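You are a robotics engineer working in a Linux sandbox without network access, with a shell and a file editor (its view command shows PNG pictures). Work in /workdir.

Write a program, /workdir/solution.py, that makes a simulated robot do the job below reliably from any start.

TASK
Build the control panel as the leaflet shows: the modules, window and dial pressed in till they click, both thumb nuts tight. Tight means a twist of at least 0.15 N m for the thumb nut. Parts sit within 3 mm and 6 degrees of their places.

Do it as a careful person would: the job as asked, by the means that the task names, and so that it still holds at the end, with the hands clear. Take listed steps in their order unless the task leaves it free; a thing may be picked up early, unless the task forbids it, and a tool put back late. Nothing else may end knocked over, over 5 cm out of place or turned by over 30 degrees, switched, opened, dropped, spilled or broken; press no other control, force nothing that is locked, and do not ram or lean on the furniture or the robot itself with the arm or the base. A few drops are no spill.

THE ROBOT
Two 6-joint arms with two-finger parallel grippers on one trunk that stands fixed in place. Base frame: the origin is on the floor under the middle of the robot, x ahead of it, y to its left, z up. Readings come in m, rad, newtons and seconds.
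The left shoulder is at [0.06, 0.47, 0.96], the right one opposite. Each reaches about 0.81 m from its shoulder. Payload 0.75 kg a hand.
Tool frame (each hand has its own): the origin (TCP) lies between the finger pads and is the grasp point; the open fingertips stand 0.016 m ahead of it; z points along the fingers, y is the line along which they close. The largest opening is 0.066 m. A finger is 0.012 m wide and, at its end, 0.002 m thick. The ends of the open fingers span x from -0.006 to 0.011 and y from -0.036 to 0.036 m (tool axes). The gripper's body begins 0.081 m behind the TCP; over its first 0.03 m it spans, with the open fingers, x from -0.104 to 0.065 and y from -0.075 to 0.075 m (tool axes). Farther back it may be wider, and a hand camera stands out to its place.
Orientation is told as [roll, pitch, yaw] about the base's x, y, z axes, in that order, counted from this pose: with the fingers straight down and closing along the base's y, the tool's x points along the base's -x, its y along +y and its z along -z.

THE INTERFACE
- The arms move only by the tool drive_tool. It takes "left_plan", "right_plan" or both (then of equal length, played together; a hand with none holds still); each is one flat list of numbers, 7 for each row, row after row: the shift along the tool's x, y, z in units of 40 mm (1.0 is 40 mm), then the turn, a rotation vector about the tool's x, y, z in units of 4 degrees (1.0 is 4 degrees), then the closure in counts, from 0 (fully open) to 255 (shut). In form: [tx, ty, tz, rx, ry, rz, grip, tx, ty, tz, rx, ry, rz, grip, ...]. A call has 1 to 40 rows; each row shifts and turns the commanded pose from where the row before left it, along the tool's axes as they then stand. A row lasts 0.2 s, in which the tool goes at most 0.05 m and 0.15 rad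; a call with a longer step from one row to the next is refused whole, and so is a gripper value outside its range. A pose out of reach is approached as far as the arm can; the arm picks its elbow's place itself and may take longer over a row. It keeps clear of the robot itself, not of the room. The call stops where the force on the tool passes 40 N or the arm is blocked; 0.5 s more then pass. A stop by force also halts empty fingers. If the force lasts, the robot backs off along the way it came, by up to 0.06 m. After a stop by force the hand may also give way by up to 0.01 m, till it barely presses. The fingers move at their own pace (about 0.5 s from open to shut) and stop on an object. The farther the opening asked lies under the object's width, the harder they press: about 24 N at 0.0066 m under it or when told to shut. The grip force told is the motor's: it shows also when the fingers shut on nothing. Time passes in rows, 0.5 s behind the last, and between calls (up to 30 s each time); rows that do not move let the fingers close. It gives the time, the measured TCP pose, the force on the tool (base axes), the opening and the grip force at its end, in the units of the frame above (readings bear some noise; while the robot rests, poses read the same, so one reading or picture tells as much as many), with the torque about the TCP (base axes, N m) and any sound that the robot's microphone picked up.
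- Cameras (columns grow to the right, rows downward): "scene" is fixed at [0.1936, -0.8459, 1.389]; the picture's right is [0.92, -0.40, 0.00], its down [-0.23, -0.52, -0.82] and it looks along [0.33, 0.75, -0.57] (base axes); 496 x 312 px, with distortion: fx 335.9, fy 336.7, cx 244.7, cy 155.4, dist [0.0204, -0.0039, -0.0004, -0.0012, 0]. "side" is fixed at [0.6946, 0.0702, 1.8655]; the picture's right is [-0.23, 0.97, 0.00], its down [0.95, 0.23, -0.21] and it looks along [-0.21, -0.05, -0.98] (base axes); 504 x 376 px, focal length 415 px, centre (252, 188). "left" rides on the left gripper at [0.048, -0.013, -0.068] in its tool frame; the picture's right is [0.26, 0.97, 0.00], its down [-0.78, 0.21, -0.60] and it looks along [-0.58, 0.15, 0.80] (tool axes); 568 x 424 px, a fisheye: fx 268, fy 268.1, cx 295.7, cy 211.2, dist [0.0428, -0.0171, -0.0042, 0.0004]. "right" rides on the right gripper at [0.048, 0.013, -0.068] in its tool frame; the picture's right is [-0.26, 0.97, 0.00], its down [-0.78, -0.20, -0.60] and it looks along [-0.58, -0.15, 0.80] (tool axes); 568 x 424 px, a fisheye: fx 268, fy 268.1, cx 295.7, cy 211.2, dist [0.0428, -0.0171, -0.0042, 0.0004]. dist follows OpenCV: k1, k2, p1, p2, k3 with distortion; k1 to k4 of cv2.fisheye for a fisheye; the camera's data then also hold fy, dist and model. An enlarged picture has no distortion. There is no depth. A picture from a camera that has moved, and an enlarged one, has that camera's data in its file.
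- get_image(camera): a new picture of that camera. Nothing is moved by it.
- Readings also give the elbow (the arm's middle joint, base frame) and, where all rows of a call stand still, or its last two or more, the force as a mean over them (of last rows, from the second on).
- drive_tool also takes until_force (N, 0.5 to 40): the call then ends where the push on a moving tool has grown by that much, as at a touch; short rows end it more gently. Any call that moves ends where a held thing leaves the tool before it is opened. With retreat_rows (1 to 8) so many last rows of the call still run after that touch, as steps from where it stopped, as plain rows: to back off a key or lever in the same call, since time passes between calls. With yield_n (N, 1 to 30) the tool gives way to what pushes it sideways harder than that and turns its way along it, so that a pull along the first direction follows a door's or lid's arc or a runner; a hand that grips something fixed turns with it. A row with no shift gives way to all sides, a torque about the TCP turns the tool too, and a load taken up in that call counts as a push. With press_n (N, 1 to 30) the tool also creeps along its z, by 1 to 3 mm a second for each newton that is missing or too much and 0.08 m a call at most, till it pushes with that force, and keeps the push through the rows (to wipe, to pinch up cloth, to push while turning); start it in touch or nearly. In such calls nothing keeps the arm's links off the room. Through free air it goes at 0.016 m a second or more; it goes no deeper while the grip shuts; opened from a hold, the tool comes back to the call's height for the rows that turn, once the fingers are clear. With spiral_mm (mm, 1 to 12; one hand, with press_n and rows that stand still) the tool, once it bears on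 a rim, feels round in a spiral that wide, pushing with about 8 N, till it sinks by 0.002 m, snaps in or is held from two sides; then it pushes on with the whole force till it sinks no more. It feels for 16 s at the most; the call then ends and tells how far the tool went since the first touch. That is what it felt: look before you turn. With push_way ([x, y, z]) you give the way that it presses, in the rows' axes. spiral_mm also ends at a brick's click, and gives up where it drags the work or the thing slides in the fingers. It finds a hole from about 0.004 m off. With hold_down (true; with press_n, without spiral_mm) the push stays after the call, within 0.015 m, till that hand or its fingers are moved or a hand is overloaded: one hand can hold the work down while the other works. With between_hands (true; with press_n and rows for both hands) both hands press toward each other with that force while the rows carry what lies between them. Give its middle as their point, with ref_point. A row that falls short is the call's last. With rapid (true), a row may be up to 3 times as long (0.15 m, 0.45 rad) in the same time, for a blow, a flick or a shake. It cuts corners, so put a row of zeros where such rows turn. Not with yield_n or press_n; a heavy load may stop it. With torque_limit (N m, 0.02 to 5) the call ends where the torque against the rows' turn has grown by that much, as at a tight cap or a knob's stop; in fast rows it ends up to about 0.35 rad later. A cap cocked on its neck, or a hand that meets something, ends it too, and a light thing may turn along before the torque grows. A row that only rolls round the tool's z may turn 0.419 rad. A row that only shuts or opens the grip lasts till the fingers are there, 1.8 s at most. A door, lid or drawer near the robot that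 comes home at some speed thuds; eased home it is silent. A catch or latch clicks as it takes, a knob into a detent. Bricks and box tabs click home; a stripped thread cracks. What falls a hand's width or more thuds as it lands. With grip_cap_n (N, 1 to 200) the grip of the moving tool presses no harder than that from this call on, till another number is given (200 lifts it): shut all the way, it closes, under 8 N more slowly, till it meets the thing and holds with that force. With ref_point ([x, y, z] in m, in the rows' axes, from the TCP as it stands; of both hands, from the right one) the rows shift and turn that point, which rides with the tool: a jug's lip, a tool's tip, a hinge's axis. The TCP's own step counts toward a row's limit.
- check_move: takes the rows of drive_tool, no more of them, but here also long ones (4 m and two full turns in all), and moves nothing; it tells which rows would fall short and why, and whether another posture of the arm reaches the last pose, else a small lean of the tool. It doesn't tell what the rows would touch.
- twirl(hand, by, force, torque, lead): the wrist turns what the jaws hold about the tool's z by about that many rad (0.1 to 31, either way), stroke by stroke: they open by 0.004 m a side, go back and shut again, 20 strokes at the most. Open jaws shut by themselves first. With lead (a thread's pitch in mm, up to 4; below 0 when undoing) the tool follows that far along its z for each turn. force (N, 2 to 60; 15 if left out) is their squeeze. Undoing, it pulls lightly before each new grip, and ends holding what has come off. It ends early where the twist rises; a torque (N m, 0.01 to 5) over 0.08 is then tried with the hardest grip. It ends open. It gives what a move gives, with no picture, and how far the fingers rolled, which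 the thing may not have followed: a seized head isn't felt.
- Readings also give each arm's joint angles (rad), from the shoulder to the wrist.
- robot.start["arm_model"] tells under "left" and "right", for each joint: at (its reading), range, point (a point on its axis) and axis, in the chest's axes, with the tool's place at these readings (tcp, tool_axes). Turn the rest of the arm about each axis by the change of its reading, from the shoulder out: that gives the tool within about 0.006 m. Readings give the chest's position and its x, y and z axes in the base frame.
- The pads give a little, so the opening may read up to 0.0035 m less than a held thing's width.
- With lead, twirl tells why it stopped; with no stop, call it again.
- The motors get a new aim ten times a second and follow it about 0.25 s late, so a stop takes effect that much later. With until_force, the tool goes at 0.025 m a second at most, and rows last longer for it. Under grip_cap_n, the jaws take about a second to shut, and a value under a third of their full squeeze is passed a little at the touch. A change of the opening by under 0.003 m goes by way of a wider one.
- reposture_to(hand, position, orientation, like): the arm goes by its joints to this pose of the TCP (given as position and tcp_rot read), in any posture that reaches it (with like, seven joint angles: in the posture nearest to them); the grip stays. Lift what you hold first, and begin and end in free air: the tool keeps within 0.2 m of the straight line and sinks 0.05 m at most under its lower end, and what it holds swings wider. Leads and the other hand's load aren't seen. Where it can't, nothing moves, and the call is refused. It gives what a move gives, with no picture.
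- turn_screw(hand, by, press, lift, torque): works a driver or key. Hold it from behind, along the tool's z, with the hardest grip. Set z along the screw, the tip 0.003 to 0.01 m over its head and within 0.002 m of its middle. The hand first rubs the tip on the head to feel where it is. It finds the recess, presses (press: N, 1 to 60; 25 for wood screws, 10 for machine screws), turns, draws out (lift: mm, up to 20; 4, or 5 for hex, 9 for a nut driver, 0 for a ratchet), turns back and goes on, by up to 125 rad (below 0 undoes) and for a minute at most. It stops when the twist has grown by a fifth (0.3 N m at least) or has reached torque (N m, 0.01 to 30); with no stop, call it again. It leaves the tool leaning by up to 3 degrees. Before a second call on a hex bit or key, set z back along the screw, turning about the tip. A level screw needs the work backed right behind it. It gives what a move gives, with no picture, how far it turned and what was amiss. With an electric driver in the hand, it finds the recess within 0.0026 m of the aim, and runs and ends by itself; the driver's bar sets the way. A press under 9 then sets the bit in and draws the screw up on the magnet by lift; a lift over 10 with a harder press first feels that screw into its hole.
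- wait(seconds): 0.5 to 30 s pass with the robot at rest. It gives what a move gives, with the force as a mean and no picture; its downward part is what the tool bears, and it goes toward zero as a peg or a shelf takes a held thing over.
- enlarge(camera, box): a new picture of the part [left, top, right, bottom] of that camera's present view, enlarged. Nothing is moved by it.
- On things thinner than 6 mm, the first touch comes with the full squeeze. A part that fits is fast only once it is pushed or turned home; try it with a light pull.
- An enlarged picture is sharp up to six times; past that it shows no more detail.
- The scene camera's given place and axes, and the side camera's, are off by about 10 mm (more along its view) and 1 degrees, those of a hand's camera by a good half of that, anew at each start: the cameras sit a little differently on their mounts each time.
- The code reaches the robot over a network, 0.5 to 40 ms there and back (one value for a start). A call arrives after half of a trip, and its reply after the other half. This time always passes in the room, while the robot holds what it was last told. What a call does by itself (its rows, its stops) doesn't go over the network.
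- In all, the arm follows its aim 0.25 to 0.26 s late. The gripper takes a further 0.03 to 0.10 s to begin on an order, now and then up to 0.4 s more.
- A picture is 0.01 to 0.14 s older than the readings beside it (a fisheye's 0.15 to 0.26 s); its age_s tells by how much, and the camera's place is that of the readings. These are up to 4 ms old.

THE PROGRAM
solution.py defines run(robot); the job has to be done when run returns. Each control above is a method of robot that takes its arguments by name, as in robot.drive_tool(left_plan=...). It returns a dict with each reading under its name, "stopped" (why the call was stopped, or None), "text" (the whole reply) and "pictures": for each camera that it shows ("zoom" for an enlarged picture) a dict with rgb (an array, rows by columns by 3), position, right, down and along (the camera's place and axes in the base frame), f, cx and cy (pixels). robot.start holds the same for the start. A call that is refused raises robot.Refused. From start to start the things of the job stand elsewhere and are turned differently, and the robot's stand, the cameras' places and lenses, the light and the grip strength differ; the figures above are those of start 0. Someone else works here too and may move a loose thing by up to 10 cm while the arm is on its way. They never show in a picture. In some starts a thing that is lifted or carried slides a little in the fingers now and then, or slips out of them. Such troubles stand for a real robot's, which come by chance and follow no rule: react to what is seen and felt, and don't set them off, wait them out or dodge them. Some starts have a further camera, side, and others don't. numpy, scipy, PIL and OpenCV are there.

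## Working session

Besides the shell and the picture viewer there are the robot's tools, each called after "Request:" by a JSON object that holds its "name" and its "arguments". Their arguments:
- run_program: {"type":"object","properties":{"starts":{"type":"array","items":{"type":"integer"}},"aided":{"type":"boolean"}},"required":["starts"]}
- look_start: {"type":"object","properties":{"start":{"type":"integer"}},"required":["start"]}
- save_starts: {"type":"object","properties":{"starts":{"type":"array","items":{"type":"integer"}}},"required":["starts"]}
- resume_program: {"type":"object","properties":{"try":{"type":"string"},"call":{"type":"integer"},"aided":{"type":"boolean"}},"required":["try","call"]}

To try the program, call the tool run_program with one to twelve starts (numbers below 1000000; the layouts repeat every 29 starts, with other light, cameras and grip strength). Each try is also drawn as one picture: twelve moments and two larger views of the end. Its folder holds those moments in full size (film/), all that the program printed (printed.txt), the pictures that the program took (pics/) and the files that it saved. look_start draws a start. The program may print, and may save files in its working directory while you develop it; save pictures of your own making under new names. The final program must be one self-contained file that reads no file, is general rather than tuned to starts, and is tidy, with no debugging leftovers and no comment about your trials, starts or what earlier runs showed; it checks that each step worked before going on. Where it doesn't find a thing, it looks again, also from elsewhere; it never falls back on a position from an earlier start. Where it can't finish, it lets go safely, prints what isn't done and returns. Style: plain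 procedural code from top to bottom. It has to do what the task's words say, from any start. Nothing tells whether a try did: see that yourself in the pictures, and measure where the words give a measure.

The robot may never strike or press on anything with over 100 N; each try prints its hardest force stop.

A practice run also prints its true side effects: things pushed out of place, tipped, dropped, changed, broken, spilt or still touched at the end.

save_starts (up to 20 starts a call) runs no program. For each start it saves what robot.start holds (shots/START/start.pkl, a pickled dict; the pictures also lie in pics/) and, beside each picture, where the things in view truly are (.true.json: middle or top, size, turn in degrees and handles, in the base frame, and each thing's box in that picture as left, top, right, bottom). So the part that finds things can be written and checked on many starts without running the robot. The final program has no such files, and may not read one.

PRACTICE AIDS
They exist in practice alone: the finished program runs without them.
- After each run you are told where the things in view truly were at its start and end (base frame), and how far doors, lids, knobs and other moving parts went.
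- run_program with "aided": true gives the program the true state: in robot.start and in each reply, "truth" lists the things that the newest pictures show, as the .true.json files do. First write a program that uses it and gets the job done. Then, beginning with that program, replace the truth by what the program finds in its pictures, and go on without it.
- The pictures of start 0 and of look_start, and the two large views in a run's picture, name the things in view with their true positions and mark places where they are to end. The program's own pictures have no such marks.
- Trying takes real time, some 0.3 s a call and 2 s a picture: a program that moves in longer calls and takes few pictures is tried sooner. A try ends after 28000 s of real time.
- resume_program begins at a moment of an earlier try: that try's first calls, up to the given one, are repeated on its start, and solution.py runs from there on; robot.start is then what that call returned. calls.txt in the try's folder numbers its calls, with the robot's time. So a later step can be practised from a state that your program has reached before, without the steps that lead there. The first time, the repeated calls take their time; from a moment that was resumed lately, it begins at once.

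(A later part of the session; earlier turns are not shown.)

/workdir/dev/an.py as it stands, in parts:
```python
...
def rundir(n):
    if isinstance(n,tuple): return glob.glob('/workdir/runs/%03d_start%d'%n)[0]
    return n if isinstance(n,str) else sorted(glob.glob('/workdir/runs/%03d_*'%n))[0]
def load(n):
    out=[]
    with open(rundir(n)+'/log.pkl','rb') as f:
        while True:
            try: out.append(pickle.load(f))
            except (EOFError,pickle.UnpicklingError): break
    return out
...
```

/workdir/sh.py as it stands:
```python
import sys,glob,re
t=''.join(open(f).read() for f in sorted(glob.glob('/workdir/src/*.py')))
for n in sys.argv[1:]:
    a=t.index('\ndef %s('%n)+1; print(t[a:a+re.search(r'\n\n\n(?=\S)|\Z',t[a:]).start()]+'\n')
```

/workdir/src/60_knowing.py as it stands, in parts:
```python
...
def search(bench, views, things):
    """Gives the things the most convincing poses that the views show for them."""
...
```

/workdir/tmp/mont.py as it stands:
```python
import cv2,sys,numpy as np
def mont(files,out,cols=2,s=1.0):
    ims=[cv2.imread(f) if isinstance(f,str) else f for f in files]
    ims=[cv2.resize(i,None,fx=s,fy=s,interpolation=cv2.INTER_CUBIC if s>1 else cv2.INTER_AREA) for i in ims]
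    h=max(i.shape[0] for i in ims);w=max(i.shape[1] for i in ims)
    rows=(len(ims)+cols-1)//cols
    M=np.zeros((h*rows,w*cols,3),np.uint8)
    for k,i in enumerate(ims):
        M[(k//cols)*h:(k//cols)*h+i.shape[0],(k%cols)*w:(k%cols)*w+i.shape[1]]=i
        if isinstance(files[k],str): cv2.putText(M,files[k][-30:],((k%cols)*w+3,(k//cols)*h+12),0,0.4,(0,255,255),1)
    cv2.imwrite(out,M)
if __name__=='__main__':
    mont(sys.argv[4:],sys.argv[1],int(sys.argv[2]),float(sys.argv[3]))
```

```bash
cd /workdir; python3 ins.py 29 relay | cut -c1-190 | head -50
```

```text
14 358 relay l 20 - [0.8 0.6] -4,-2,2.4 | 3,0,-2.3 | 9,-0,2.2 down 4 6.6 7.2  [-122. 31.4] foot 15 yaw -1 tilt 11
14 373 relay l 20 - [0.8 0.6] -2,-3,1.2 | 3,-1,-2.1 | 8,2,1.4 down 5 3.5 3.8  [-129.8 29.6] foot 14 yaw 1 tilt 7
14 388 relay l 20 - [0.8 0.6] -3,-1,0.9 | 5,0,-2.7 | 7,2,-2.4 down 1 1.9 1.9  [-127.9 30.8] foot 15 yaw -1 tilt 0
14 472 relay l 20 - [0.8 0.6] -3,-2,4.1 | 6,-0,-0.6 | 8,2,0.3 down 4 4.4 4.6  [-130.7 28.5] foot 14 yaw 0 tilt 2
14 490 relay l 20 - [0.8 0.6] -2,-2,4.3 | 5,0,0.2 | 9,2,1.4 down 4 5.3 5.4  [-130.4 28.3] foot 14 yaw 1 tilt 2
14 508 relay l 20 - [0.8 0.6] -2,-2,4.2 | 4,-0,0.1 | 10,1,0.8 down 4 5.4 5.4  [-129.8 31.4] foot 14 yaw 1 tilt 2
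19 683 relay l 20 - [-0.7  0.7] -5,2,-2.6 | 4,-1,-0.7 | 4,-1,-0.5 down 4 4.0 1.9  [-122.5 27.9] foot 11 yaw 179 tilt 0
2 602 relay l 20 - [-0.6  0.8] -6,-0,-1.8 | 3,1,-0.3 | 4,0,-0.0 down 4 4.4 3.9  [-122.9 27.4] foot 14 yaw 1 tilt 1
2 616 relay l 20 - [-0.6  0.8] -5,-0,-1.2 | 3,0,0.3 | 4,-1,0.4 down 4 5.0 5.3  [-126.3 29.3] foot 14 yaw 0 tilt 1
2 630 relay l 20 - [-0.6  0.8] -5,-0,-0.7 | 4,0,0.5 | 4,-1,0.4 down 4 5.1 5.2  [-127.3 28.2] foot 14 yaw 1 tilt 1
2 661 relay l 20 - [0.8 0.6] -6,-1,-1.0 | 2,0,-4.0 | 10,2,-2.4 down 1 2.2 2.2  [-122.1 26.5] foot 11 yaw 180 tilt 0
23 378 relay l 20 - [0.8 0.6] -8,-4,4.9 | -7,-6,2.9 | 5,-5,6.7 down 7 10.1 5.4 p [-107.1 30.8] foot 14 yaw -1 tilt 1
23 399 relay l 20 - [0.8 0.6] -7,-4,5.9 | -7,-7,3.5 | 3,-5,7.0 down 5 5.3 5.3  [-107.5 27.9] foot 14 yaw 0 tilt 1
23 418 relay l 20 - [0.8 0.6] -8,-4,5.2 | -8,-7,2.3 | 3,-2,2.0 down 5 5.4 5.7  [-108.4 26.8] foot 14 yaw 0 tilt 1
23 450 relay l 20 - [0.8 0.6] -4,-1,-1.6 | 2,-0,-4.3 | 6,1,-3.0 down 1 1.6 1.6  [-121.9 27.5] foot 11 yaw 180 tilt 0
4 693 relay l 20 - [0.7 0.7] -2,-1,-2.4 | -1,-2,-3.3 | 9,-1,0.4 down 4 4.6 5.0  [-122. 27.8] foot 13 yaw 180 tilt 7
4 707 relay l 20 - [0.7 0.7] -4,-2,0.2 | -2,-3,-0.2 | 9,-0,0.5 down 4 5.1 5.6  [-122. 28.] foot 12 yaw 180 tilt 9
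4 720 relay l 20 - [0.7 0.7] -3,-3,0.5 | -2,-3,0.2 | 7,-0,0.9 down 4 5.5 5.7  [-121.6 29.4] foot 12 yaw 178 tilt 9
4 767 relay l 20 - [0.7 0.8] -3,-1,-0.9 | 1,0,-4.5 | 6,-1,0.7 down 4 5.3 5.8  [-119.4 28.8] foot 13 yaw 178 tilt 7
4 781 relay l 20 - [0.6 0.8] -4,-2,-0.1 | -2,-3,-0.6 | 9,-2,-0.0 down 4 4.5 5.0  [-121.7 30.4] foot 11 yaw 178 tilt 13
4 796 relay l 20 - [0.6 0.8] -6,-2,-0.4 | -3,-3,-0.4 | 1,-3,1.6 down 6 5.8 4.4  [-120.8 30.3] foot 11 yaw 179 tilt 13
4 829 relay l 15 - [-0.8  0.6] -6,-0,-2.1 | 4,0,-1.2 | 5,-0,-1.5 down 4 2.7 3.2  [-123.5 25.6] foot 13 yaw 179 tilt 1
4 843 relay l 15 - [-0.8  0.6] -5,-0,-2.4 | 4,0,-2.1 | 4,-0,-2.4 down 1 1.8 1.8  [-122.3 25.8] foot 11 yaw 180 tilt 0
8 677 relay l 20 - [0.8 0.7] -4,0,-1.6 | 3,-2,-3.8 | 5,-3,-0.3 down 5 3.4 4.0  [-122.4 29.5] foot 13 yaw -1 tilt 1
8 692 relay l 20 - [0.7 0.7] -3,-1,-2.1 | 1,-0,-3.2 | 6,-1,-1.5 down 1 2.2 2.2  [-123.1 26.5] foot 11 yaw 0 tilt 0
{'circuit board': [14, 1], 'display': [3, 0], 'fascia': [12, 3], 'dial': [19, 2], 'relay': [25, 0], 'selector switch': [7, 0], 'light ring': [7, 0], 'window': [3, 2], 'thumb nut': [1, 0], 'b
```

```bash
cd /workdir; for s in 2 8 19 23; do echo == $s; grep -A1 "PECK relay" runs/029_start$s/notes.txt | grep -v '^--' | sed -e 's/housing.*//' -e 's/PECK relay//' -e 's/TRUE relay//' | paste - - | awk '{$1="";print}' | cut -c1-150 | sed -n '5,12p'; done
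```

```text
== 2
 r 1.50 lean 28 [-0.5 0.9 0.9] [-1.5 1. 0.4] [-0.3 -0.3 -0.1] 482 [-118.7 28.8] foot 14.00 yaw 179.00 tilt 2
 r 1 lean 28 [-0.2 0.7 0.9] [-1. 0.8 0.6] [-0.3 -0.4 0.3] 487 [-118.7 28.8] foot 14.00 yaw 179.00 tilt 2
 r 0.50 lean 29 [-2.3 -0.5 1.5] [-2.6 -1.2 0.9] [-0.2 -0.5 0.3] 497 [-120.7 29.5] foot 14.00 yaw 179.00 tilt 3
 r 0 lean 29 [-0.4 -0.7 2.1] [-1.6 -1.2 1.1] [ 0. -0.5 0. ] 503 [-120.6 28.5] foot 14.00 yaw 179.00 tilt 3
 r 0 lean 29 [-1.5 0.9 1.5] [-1.7 0.6 1.3] [-0.4 -0.3 0.1] 508 [-118.1 30.8] foot 14.00 yaw 178.00 tilt 3
 r 0.50 lean 29 [-0.6 0.1 1.7] [-1.3 -0.4 1.2] [-0.2 -0.3 0.3] 514 [-119.2 31.7] foot 14.00 yaw 178.00 tilt 3
 r 1 lean 29 [-0.9 0.7 1.4] [-2.3 1.3 1.3] [-0.4 -0.3 0.1] 521 [-117.1 30.9] foot 14.00 yaw 178.00 tilt 3
 r 1 lean 29 [-0.6 1.1 1.7] [-2.4 1. 1.3] [-0.3 -0.3 0.1] 527 [-118.2 31.8] foot 14.00 yaw 178.00 tilt 3
== 8
 r 1.50 lean 23 [-1.6 -1.6 -0.7] [-2.4 -1.5 -1. ] [-0.3 -0.7 -0. ] 571 [-120.1 32.6] foot 14.00 yaw -1.00 tilt 3
 r 1 lean 23 [0.2 1.1 0.1] [-1.1 1. -0.6] [-0.2 -0.2 -0. ] 577 [-118.9 30.7] foot 14.00 yaw -1.00 tilt 3
 r 0.50 lean 21 [-1.2 -0.4 0. ] [-1.1 -1.1 -1.2] [-0.1 -0.2 0.2] 588 [-121.5 27.4] foot 14.00 yaw 0.00 tilt 1
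 r 0 lean 21 [ 0.1 1. -0.4] [-1.6 0.7 -0.6] [-0.2 -0. 0.1] 596 [-119. 29.7] foot 14.00 yaw -1.00 tilt 1
 r 0 lean 21 [-0.5 0.6 -0.3] [-1.3 0.7 -0.6] [-0.2 0.1 0.1] 604 [-119. 29.7] foot 14.00 yaw -1.00 tilt 1
 r 0.50 lean 21 [ 0.7 -0.1 -1.3] [-0.5 -0.2 -2.1] [-0.1 0. 0.2] 610 [-121. 28.6] foot 13.00 yaw -1.00 tilt 1
 r 1 lean 21 [ 1.7 -0.3 -1. ] [ 1.1 -0.5 -2. ] [0. 0.1 0.1] 617 [-121. 28.6] foot 13.00 yaw -1.00 tilt 0
 r 1 lean 21 [-1.2 0.3 -0.1] [-2.5 0.4 -0.8] [-0.3 -0.1 -0.1] 626 [-118.1 30.8] foot 14.00 yaw -1.00 tilt 1
== 19
 r 1.50 lean 24 [-0.1 1.3 -0.6] [-1. 1.3 -0.7] [-0.1 -0.2 0.1] 563 [-121.6 26.7] foot 12.00 yaw 180.00 tilt 1
 r 1 lean 24 [ 0.4 -2.4 1.4] [-0.2 -2.5 1.4] [-0.3 -0.7 0. ] 570 [-124.7 28.5] foot 14.00 yaw 180.00 tilt 1
 r 0.50 lean 26 [-1.2 0.2 1.4] [-1. -0.7 -0.2] [-0.5 -0.5 0.1] 580 [-121.6 26.7] foot 14.00 yaw 180.00 tilt 3
 r 0 lean 26 [-0.5 0.8 0.3] [-0.9 0. -0.6] [-0.3 -0.4 -0. ] 588 [-120.1 29.8] foot 13.00 yaw 179.00 tilt 3
 r 0 lean 26 [-0.6 -0.6 1.4] [-0.7 -0.5 -0.8] [-0.3 -0.4 0.1] 593 [-121.6 27.7] foot 13.00 yaw 180.00 tilt 3
 r 0.50 lean 26 [-1. 0.2 0.3] [-0.9 -0.4 -1. ] [-0.3 -0.3 0. ] 600 [-121.1 29.8] foot 13.00 yaw 179.00 tilt 3
 r 1 lean 26 [-0.1 1.7 1. ] [-1.1 -0.1 -1.1] [-0.1 -0.4 0.1] 606 [-121.1 29.8] foot 13.00 yaw 179.00 tilt 3
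 r 1 lean 26 [-1.3 -1. 0.2] [-1.7 -1.2 -1. ] [-0.3 -0.4 -0. ] 612 [-121.1 30.8] foot 13.00 yaw 179.00 tilt 3
== 23
```

```bash
cd /workdir; for s in 1 2 8 10 22 23 24 26; do echo == $s; sed -n '/STEP 17 dial 0/,/STEP 18/p' runs/029_start$s/notes.txt | grep -E "heard|PECK|DEEPER|OPENED|PULL|BACK|press again dial|TRUE fascia" | sed -e 's/housing.*//' -e 's/TEXT heard://' -e 's/ lean [0-9]* \[[^]]*\]//' -e 's/\] \[.*/]/' -e 's/PECK dial//' -e 's/TRUE fascia \[[^]]*\]//' -e 's/yaw [-0-9.]*//' -e 's/press again dial/PA/' | awk '{$1="";printf "%s |",$0}' | cut -c1-900; echo; done
```

```text
== 1
 r 3.50 [ 0.7 -0.9 -1.8] | r 3 [-2.6 2.5 0.1] | r 2.50 [-1.9 -0.3 -0.5] | pop | snap | PA 0.17 | PULL ['due', 'pop', 'snap'] | foot 20.00 tilt 0 | PULLED [ 0.5 -0. 5.8] | foot 20.00 tilt 0 | PULLED [-0.6 -1.3 6.1] | foot 20.00 tilt 0 | PULLED [-1.9 -0.1 6.5] | foot 20.00 tilt 0 | BACK |

== 2
 r 3.50 [ 1. 0.2 -0. ] | r 3 [-0.2 4. -0.1] | r 2.50 [-1.8 3. -0.1] | r 2 [-0.8 0.6 -1.4] | r 1.50 [-0.4 0.1 -8.5] | snap, pop | DEEPER -11.86 | OPENED | PA 0.01 | PULL ['due', 'snap', 'pop'] | foot 20.00 tilt 0 | PULLED [1.1 0.4 5.1] | foot 20.00 tilt 0 | PULLED [-0.9 -0.4 5.3] | foot 20.00 tilt 0 | PULLED [-0.4 -0.9 9. ] | foot 20.00 tilt 0 | BACK |

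== 8
 r 3.50 [2. 0.4 0.2] | r 3 [ 1.7 0.5 -0.1] | r 2.50 [-1.9 2.8 0.1] | r 2 [ 0.2 0.2 -9.9] | snap, pop | DEEPER -11.79 | OPENED | PA 0.24 | PULL ['due', 'snap', 'pop'] | foot 20.00 tilt 0 | PULLED [ 2.3 -2.5 10.4] | foot 20.00 tilt 0 | PULLED [ 1.3 -0.1 7.9] | foot 20.00 tilt 0 | PULLED [ 0. -0.7 7.7] | foot 20.00 tilt 0 | BACK |

== 10
 r 3.50 [ 1.2 -3.2 -0.2] | r 3 [-0.5 3.5 -0.4] | r 2.50 [ 0. 2.5 -0.6] | pop | snap | r 2 [-0.5 -0.3 -8.4] | snap, pop | DEEPER -11.88 | OPENED | PA 0.01 | PULL ['due', 'pop', 'snap', 'snap', 'pop'] | foot 20.00 tilt 0 | PULLED [-0.3 -0.2 3.7] | foot 20.00 tilt 0 | PULLED [-0.1 -0.9 6.5] | foot 20.00 tilt 0 | PULLED [-1.1 -0.8 8.4] | foot 20.00 tilt 0 | BACK |

== 22
 r 3.50 [-2.9 -2.8 -0.2] | r 3 [-3.3 -1.1 -0.3] | r 2.50 [-0.7 -2.3 -0.3] | r 2 [-2.6 0.1 -1.3] | r 1.50 [ 0.4 1.1 -6.8] | DEEPER -10.94 | snap | OPENED | pop | PULL ['due', 'snap', 'pop'] | foot 20.00 tilt 0 | PULLED [0.7 0.3 3.6] | foot 20.00 tilt 0 | PULLED [0.4 0.6 6.4] | foot 20.00 tilt 0 | PULLED [0.4 0.6 9.1] | foot 20.00 tilt 0 | BACK |

== 23
 r 3.50 [-2.9 -1.4 -0.6] | r 3 [ 0.4 4.4 -0.6] | r 2.50 [-4. 2.9 -1.2] | pop | r 2 [ 2.4 1.1 -9.5] | DEEPER -11.75 | snap | OPENED | PA 0.00 | PULL ['due', 'pop', 'snap'] | foot 20.00 tilt 0 | PULLED [0.4 0.5 2.5] | foot 20.00 tilt 0 | PULLED [-0.1 -0. 4.5] | foot 20.00 tilt 0 | PULLED [0.6 0.5 8.8] | foot 20.00 tilt 0 | BACK |

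== 24
 r 3.50 [-2.7 -2.6 -0.4] | r 3 [ 3.1 -1.6 -0.5] | r 2.50 [ 1.9 -0.9 -1.2] | pop | snap | pop | r 2 [ 3.5 -1.3 -9.4] | snap | DEEPER -11.63 | OPENED | PA 0.26 | PA 0.22 | PA 0.23 | PULL ['due', 'pop', 'snap', 'pop', 'snap'] | foot 20.00 tilt 0 | PULLED [-0.3 0.1 2.6] | foot 20.00 tilt 0 | PULLED [-0.5 1.2 4.4] | foot 20.00 tilt 0 | PULLED [-1.1 0.5 7.2] | foot 20.00 tilt 0 | BACK |

== 26
 r 3.50 [-3.5 1.4 0.1] | r 3 [-1.6 -2.8 -0.2] | r 2.50 [ 1. 0.7 -1.4] | pop | r 2 [ 3.2 -0.4 -8.8] | snap | DEEPER -11.02 | OPENED | PA 0.15 | PULL ['due', 'pop', 'snap'] | foot 20.00 tilt 0 | PULLED [ 0.8 -0.6 5.4] | foot 20.00 tilt 0 | PULLED [-0.9 1.4 5.4] | foot 20.00 tilt 0 | PULLED [-0.7 1.2 5.7] | foot 20.00 tilt 0 | BACK |
```

```bash
cd /workdir; cat dev/log.py | head -70; sed -n 1,25p dev/an.py
```

```text
import pickle, time, os
np.set_printoptions(precision=2,suppress=True,linewidth=200)
LOG=[]
class Log:
    def __init__(s,robot):
        s.r=robot; s.start=robot.start; s.Refused=robot.Refused; s.f=open('log.pkl','wb'); s.put('start',{},robot.start); s.last=robot.start; s.n=0; s.shown=0; LOG.append(s)
    def put(s,name,kw,r):
        q={k:(v if k!='pictures' else {c:{a:b for a,b in p.items() if a!='rgb'} for c,p in v.items()}) for k,v in r.items()}
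        pickle.dump((name,kw,q,time.time()),s.f); s.f.flush()
    def __getattr__(s,name):
        def f(**kw):
            r=getattr(s.r,name)(**kw); s.put(name,kw,r); s.n+=1
            if 'left_position' in r:
                s.last=r
                x=[l for l in r['text'].split('\n') if l.strip() and not l.startswith(('left_','right_','time','chest','left joints','right joints','stops so far'))]
                if x and name not in('enlarge','get_image'): note('   TEXT',' | '.join(x)[:400])
            return r
        return f
U=np.repeat([MM,DEG],3)
def note(*a): print(LOG[0].n,*[('%.2f'%x if isinstance(x,(float,np.floating)) else ' '.join(str(np.round(x,1)).split()) if isinstance(x,np.ndarray) else x) for x in a],file=open('notes.txt','a'))
def calls(bench):
    b=dict(bench,fixtures=None,arms=[dict(a,robot=None) for a in bench['arms']],things=[{k:v for k,v in t.items() if k not in KINDS[t['name']]} for t in bench['things']])
    pickle.dump(b,open('state%04d.pkl'%LOG[0].n,'wb'))
    return '%d t=%d cpu=%d'%(LOG[0].n,LOG[0].last['time'],time.process_time())
def show(view,model,pose,others,score):
    pickle.dump((LOG[0].n,[k for k in KINDS if KINDS[k]['model'] is model],pose,[([k for k in KINDS if KINDS[k]['model'] is m][0],p) for m,p in others],score),open('shown.pkl','ab'))
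    im=(255*(np.clip(view['smooth'],0,255)/255)**.7).astype(np.uint8)[...,::-1].copy()
    for u in outline(view,model,pose,others,limit=900)['pixels']: cv2.circle(im,tuple(int(x) for x in np.round(u*16)),12,(255,0,255),-1,cv2.LINE_AA,4)
    cv2.putText(im,'%d %.2f'%(LOG[0].n,score),(4,28),0,1,(0,255,255),2); cv2.imwrite('v%04d.jpg'%LOG[0].n,im)
def truth(arm,name):
    if 'truth' not in arm['robot'].start: return
    T=arm['robot'].get_image(camera='side' if 'side' in arm['robot'].start['pictures'] else 'scene')['truth']
    H=[t for t in T if t['name']=='panel housing']; C=[t for t in T if t['name'].replace('push ','').replace(' module','')==name]
    if H and C:
        H=H[0]; t=min(C,key=lambda t:np.linalg.norm(t['centre']-tool_pose(arm)[:3,3])); d=turn(-Z*H['yaw']*DEG)@(np.array(t['centre'])-H['centre'])
        note('   TRUE',name,d[:2]/MM,'foot',(t['foot_top_z'][0]-.749)/MM,'yaw',t['yaw']-H['yaw'],'tilt',t['tilt'],'housing',H['centre'][:2],H['yaw'])
def resume(robot,blob,n,aided):
    import base64
    b=pickle.loads(base64.b64decode(blob)); robot.n=n
    if aided: robot.start=dict(robot.start,truth=[],pictures={})
    for a in b['arms']: a['robot']=robot
    b['things']=[dict(KINDS[t['name']],**t) for t in b['things']]; K=b['station']
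    F=b['fixtures']=ground(K,MAP_SPOTS).astype(np.float32); stamp(F,STATION,K); stamp(F,LEAFLET,K@LEAFLET_STAND); robot.last={'time':0}
    return b
import pickle,glob,numpy as np,json,cv2,sys
from scipy.spatial.transform import Rotation as Rot
sys.path.insert(0,'/workdir/tmp')
from mont import mont
np.set_printoptions(precision=3,suppress=True,linewidth=200)
def rundir(n):
    if isinstance(n,tuple): return glob.glob('/workdir/runs/%03d_start%d'%n)[0]
    return n if isinstance(n,str) else sorted(glob.glob('/workdir/runs/%03d_*'%n))[0]
def load(n):
    out=[]
    with open(rundir(n)+'/log.pkl','rb') as f:
        while True:
            try: out.append(pickle.load(f))
            except (EOFError,pickle.UnpicklingError): break
    return out
def fk(m,q,chest=(0,0,.96)):
    R=np.eye(3);t=np.zeros(3);A=[];P=[]
    for i in (0,1,3,4,5,6):
        a=np.array(m['axis'][i]);a/=np.linalg.norm(a);p=np.array(m['point'][i])
        A.append(R@a);P.append(R@p+t)
        Ri=Rot.from_rotvec(a*(q[i]-m['at'][i])).as_matrix()
        t=R@(p-Ri@p)+t;R=R@Ri
    p=R@np.array(m['tcp'])+t
    A=np.array(A);P=np.array(P)
    J=np.vstack([np.cross(A,p-P).T,A.T])
```

```bash
cd /workdir; cat > tmp/pull.py <<'E'
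import sys,re; sys.path.insert(0,'dev')
from an import *
for s in (1,2,8,10,22,23,24,26):
    L=load((29,s)); N=[int(l.split()[0]) for l in open(rundir((29,s))+'/notes.txt') if ' PULL ' in l][0]
    out=[]
    for i in range(N,N+40):
        if i<len(L) and L[i][0]=='get_image':
            T={t['name']:t for t in L[i][2]['truth']}
            out.append(' '.join('%s%d/%d'%(k.split()[-1][:2],round((T[k]['foot_top_z'][0]-.749)*1e3),T[k]['tilt']) for k in T if re.search('housing|board|selector|ring|fascia',k)))
    print(s,' | '.join(out[:5]))
    print('   ',[ (np.round(L[i][2][[k for k in L[i][1] if 'plan' in k][0][:-5]+'_ft_force'][2],0)) for i in range(N,N+8) if L[i][0]=='drive_tool'])
print(L[-30][2]['truth'][0] if 'truth' in L[-30][2] else '')
E
python3 tmp/pull.py | cut -c1-260
```

```text
1 ho0/0 bo8/0 ri21/5 fa20/0 sw10/5 | ho0/0 bo8/0 ri27/5 fa20/0 sw16/5 | ho0/0 bo8/0 ri27/5 fa20/0 sw16/5 | ho0/0 bo8/0 ri28/5 fa20/0 sw17/5
    [np.float64(-1.0), np.float64(-4.0), np.float64(-5.0), np.float64(-5.0)]
2 ho0/0 bo8/0 ri21/0 fa20/0 sw9/0 | ho0/0 bo8/0 ri26/0 fa20/0 sw14/0 | ho0/0 bo8/0 ri27/0 fa20/0 sw15/0 | ho0/0 bo8/0 ri30/0 fa20/0 sw18/0
    [np.float64(4.0), np.float64(-6.0), np.float64(-5.0), np.float64(-5.0)]
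8 ho0/0 bo8/0 ri22/1 fa20/0 sw10/1 | ho0/0 bo8/0 ri32/1 fa20/0 sw20/1 | ho0/0 bo8/0 ri29/1 fa20/0 sw18/1 | ho0/0 bo8/0 ri29/1 fa20/0 sw17/1
    [np.float64(0.0), np.float64(-3.0), np.float64(-3.0), np.float64(-3.0)]
10 ho0/0 bo8/0 ri21/0 fa20/0 sw9/0 | ho0/0 bo8/0 ri26/0 fa20/0 sw14/0 | ho0/0 bo8/0 ri28/0 fa20/0 sw16/0 | ho0/0 bo8/0 ri30/0 fa20/0 sw18/0 | ho0/0 bo8/0 ri22/0 fa20/0 sw10/0
    [np.float64(3.0), np.float64(-6.0), np.float64(-5.0), np.float64(-6.0)]
22 ho0/0 bo8/0 ri21/0 fa20/0 sw9/0 | ho0/0 bo8/0 ri25/0 fa20/0 sw13/0 | ho0/0 bo8/0 ri28/0 fa20/0 sw16/0 | ho0/0 bo8/0 ri31/0 fa20/0 sw19/0 | ho0/0 bo8/0 ri22/0 fa20/0 sw10/0
    [np.float64(4.0), np.float64(-5.0), np.float64(-6.0), np.float64(-6.0)]
23 ho0/0 bo8/0 ri22/1 fa20/0 sw10/1 | ho0/0 bo8/0 ri24/1 fa20/0 sw12/1 | ho0/0 bo8/0 ri26/1 fa20/0 sw14/1 | ho0/0 bo8/0 ri30/1 fa20/0 sw19/1 | ho0/0 bo8/0 ri21/9 fa20/0 sw10/9
    [np.float64(0.0), np.float64(-6.0), np.float64(-4.0), np.float64(-5.0)]
24 ho0/0 bo8/0 ri23/0 fa20/0 sw11/0 | ho0/0 bo8/0 ri25/0 fa20/0 sw13/0 | ho0/0 bo8/0 ri27/0 fa20/0 sw15/0 | ho0/0 bo8/0 ri29/0 fa20/0 sw17/0 | ho0/0 bo8/0 ri22/0 fa20/0 sw10/0
    [np.float64(4.0), np.float64(-5.0), np.float64(-5.0), np.float64(-6.0)]
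26 ho0/0 bo8/0 ri21/3 fa20/0 sw9/3 | ho0/0 bo8/0 ri27/3 fa20/0 sw15/3 | ho0/0 bo8/0 ri27/3 fa20/0 sw15/3 | ho0/0 bo8/0 ri27/3 fa20/0 sw16/3 | ho0/0 bo8/0 ri22/0 fa20/0 sw10/0
    [np.float64(4.0), np.float64(-4.0), np.float64(-2.0), np.float64(-4.0)]
{'name': 'panel housing', 'centre': [0.467, -0.039, 0.771], 'size': [0.306, 0.102, 0.045], 'yaw': -96.0, 'tilt': 0, 'foot_top_z': [0.749, 0.794]}
```

```bash
cd /workdir; cat > tmp/peck2.py <<'E'
import glob,re,collections,numpy as np
res=collections.defaultdict(list)
for f in sorted(glob.glob('runs/029_*/notes.txt')):
    for l in open(f):
        m=re.search(r'PECK (.*?) r (\S+) lean (\d+) \[(.*?)\] \[(.*?)\]',l)
        if m:
            a,b=[np.array(m.group(i).split(),float) for i in (4,5)]
            if b[2]<-2.4: res[m.group(1)].append((int(m.group(3)),b[0],b[1],b[2],a[0],a[1]))
for k,v in res.items(): print(k,' '.join('L%d(%.1f,%.1f,%.0f)'%x[:4] for x in sorted(v)))
E
python3 tmp/peck2.py
```

```text
selector switch L10(2.2,-0.5,-4) L14(-0.1,-0.6,-3) L18(-0.9,-1.4,-3) L19(1.3,-1.2,-4) L19(1.7,-0.8,-4) L20(1.1,1.1,-5) L20(2.4,0.8,-5) L24(-0.1,0.5,-5) L29(2.0,-1.6,-5) L30(0.4,-0.7,-5)
display L1(0.5,-0.8,-4) L4(1.5,0.2,-4) L5(-0.2,0.3,-5) L14(0.8,-0.4,-4) L15(-2.5,-1.3,-3) L15(1.8,0.7,-5) L16(1.3,0.7,-4) L24(3.4,0.3,-5) L28(2.3,0.1,-4) L40(-2.1,0.4,-5)
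coding plug L0(-0.1,-0.0,-5) L0(1.3,0.5,-5) L0(1.4,-0.4,-5) L1(-0.7,1.2,-4) L1(0.2,0.9,-5) L2(2.1,-0.5,-5) L4(-1.1,-0.1,-3) L6(-0.6,1.0,-5) L7(-1.6,0.9,-5) L7(-0.5,-0.2,-5) L9(-1.0,0.4,-5) L24(1.4,-0.9,-3)
relay L3(0.9,-0.1,-4) L4(-0.6,-0.0,-6) L23(0.0,-0.5,-3) L24(0.8,-0.3,-2) L26(-1.2,-0.3,-3) L31(0.0,1.6,-3)
grey button L1(0.2,1.0,-10) L10(0.4,1.4,-8) L19(1.7,1.3,-3) L20(0.5,-0.2,-4) L21(-0.6,-1.0,-9) L29(-1.0,0.6,-10) L29(0.5,-1.1,-10) L30(0.1,-1.5,-10) L30(1.1,1.1,-10) L32(2.2,-0.1,-9) L40(1.0,0.4,-2) L49(0.7,1.6,-10)
light ring L9(0.6,-0.3,-9) L10(2.6,1.0,-12) L10(6.7,-1.2,-11) L19(0.5,1.0,-11) L19(1.5,0.7,-12) L19(2.1,-0.9,-8) L19(3.2,1.1,-8) L19(3.3,-0.4,-10) L20(0.4,-0.5,-9) L20(2.6,-1.0,-12) L20(3.7,0.6,-10) L30(-0.5,0.8,-2) L45(3.7,1.1,-10)
thumb nut L0(-1.8,0.4,-8) L0(-1.1,-1.3,-8) L0(-1.0,-1.5,-3) L0(-0.7,0.7,-7) L0(0.8,0.8,-7) L1(-0.4,0.4,-8) L9(-0.6,-0.7,-6) L9(0.7,3.0,-3) L9(1.3,-0.5,-8) L9(1.5,-2.5,-3) L10(-4.8,-1.4,-3) L10(-1.5,0.2,-7) L39(-0.1,0.2,-8)
window L2(1.7,-1.0,-3) L8(1.8,3.2,-3) L23(0.7,0.5,-2) L26(-3.3,-2.7,-3) L26(1.5,0.5,-4) L38(0.9,0.7,-2) L65(-2.3,1.7,-3)
dial L0(2.4,1.1,-10) L1(-0.4,0.1,-8) L1(0.4,1.1,-7) L10(0.2,0.2,-10) L10(3.2,-0.4,-9) L10(3.5,-1.3,-9) L17(-0.5,-0.3,-8) L19(3.5,-0.6,-9) L19(3.6,3.8,-11)
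buzzer L0(1.8,-0.3,-3) L17(1.0,-1.1,-3) L30(1.8,-0.8,-3)
```

```bash
cd /workdir; grep -ho "heard:.*" runs/02[789]_*/notes.txt | sort | uniq -c; cat > tmp/holdst.py <<'E'
import glob,re,collections,numpy as np,sys
res=collections.defaultdict(list)
for f in sorted(glob.glob('runs/%03d_*/notes.txt'%int(sys.argv[1]))):
    st=0
    for l in open(f):
        m=re.search(r'STEP \d+ (.*?) \d+ call',l)
        if m: name=m.group(1)
        if ' gap ' in l: st=1; a0=ap
        m=re.search(r'approach \[(.*?)\]',l)
        if m: ap=np.array(m.group(1).split(),float)
        m=re.search(r' hold (\S+) \[(.*?)\]',l)
        if m and st: st=0; res[name].append(np.r_[np.array(m.group(2).split(),float),a0[2]])
np.set_printoptions(precision=1,suppress=True,linewidth=200)
for k,v in res.items(): print('%-16s'%k,len(v),np.median(v,0),np.std(v,0))
E
python3 tmp/holdst.py 29; python3 sh.py recognise
```

```text
     38 heard: pop
    151 heard: snap
      6 heard: snap, pop
      2 heard: thud
circuit board    18 [ 0.8 -0.2  0.2  0.1 -0.1  0.1  0.2] [1.4 1.3 1.8 0.5 2.6 2.7 0.8]
selector switch  21 [ 0.3  0.1 -0.5  0.   0.3  0.   0.2] [1.5 0.1 0.9 0.5 1.6 0.3 0.7]
display          24 [ 0.   0.  -1.1  0.1 -0.1 -0.1  0.6] [0.9 0.4 1.3 0.9 0.7 0.4 0.8]
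buzzer           22 [ 0.1 -0.1 -2.1  0.1 -0.9  0.   0.5] [1.2 0.2 1.3 0.2 1.1 0.1 0.8]
coding plug      22 [-0.4  0.   0.3  0.   0.2 -0.1 -0.1] [1.1 0.2 1.3 0.3 1.1 0.4 0.9]
relay            39 [-0.7  0.  -0.5  0.   0.5 -0.2  0.2] [1.7 0.3 2.  0.3 2.9 0.6 1. ]
grey button      15 [-0.4  0.  -0.3  0.   0.7  0.   0.5] [1.2 0.4 0.8 0.5 1.1 0.1 0.9]
light ring       21 [ 0.7  0.  -0.4  0.1  0.   0.   0.7] [1.2 0.2 1.5 0.2 0.4 0.1 0.7]
fascia           17 [-0.3  0.1 -0.1  0.  -0.1 -0.1  0.6] [1.3 0.1 1.2 0.5 0.4 0.3 0.7]
thumb nut        20 [-0.2 -0.1 -0.9 -0.1 -0.2  0.   0.6] [0.7 0.1 0.7 0.3 0.4 0.  0.7]
dial             29 [ 0.2 -0.1 -0.3  0.3  0.2  0.4  0. ] [1.  0.2 1.2 0.9 1.7 1.5 0.9]
window           20 [ 0.2  0.1 -0.1 -0.2  0.8  0.   0.2] [1.1 0.3 1.1 0.8 1.3 0.5 0.9]
def recognise(view, kind, guesses, shift, others=(), doubt=spread(4, 8)):
    """The best of the guesses, each free to be shift mm off; the first is the one expected.

    Gives how convincing it is, and its pose.
    """
    model = kind["model"]
    scale = view["f"] / np.linalg.norm(carry(guesses[0], model["middle"]) - view["pose"][:3, 3])
    shrink = int(np.clip(min(model["radius"], 0.025) * scale / 18, 2, 8))
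    slid = [slide(view, model, guess, shift * MM * scale, shrink, others) for guess in guesses]
    best = sorted(slid, key=lambda s: -s[0] - likeliness(s[1]))[:10]
    doubt, results = doubt / (1 + (0.4 * MM * scale) ** 2), []
    for pose, favour in [(guesses[0], 0.02), (slid[0][1], 0.02)] + [(pose, 0) for _, pose in best]:
        found = fit(view, model, pose, doubt, others, 3 * shrink + 4)
        found = fit(view, model, found["pose"], doubt, others, 8)
        score = found["share"] * min(1.0, 0.5 + 2.5 * colour_share(view, kind, found["pose"], IN_SHADOW))
        results.append((score + favour + likeliness(found["pose"]), score, found["pose"]))
    _, score, pose = max(results, key=lambda r: r[0])
    return score, with_mark(view, pose) if model is DIAL else pose
```

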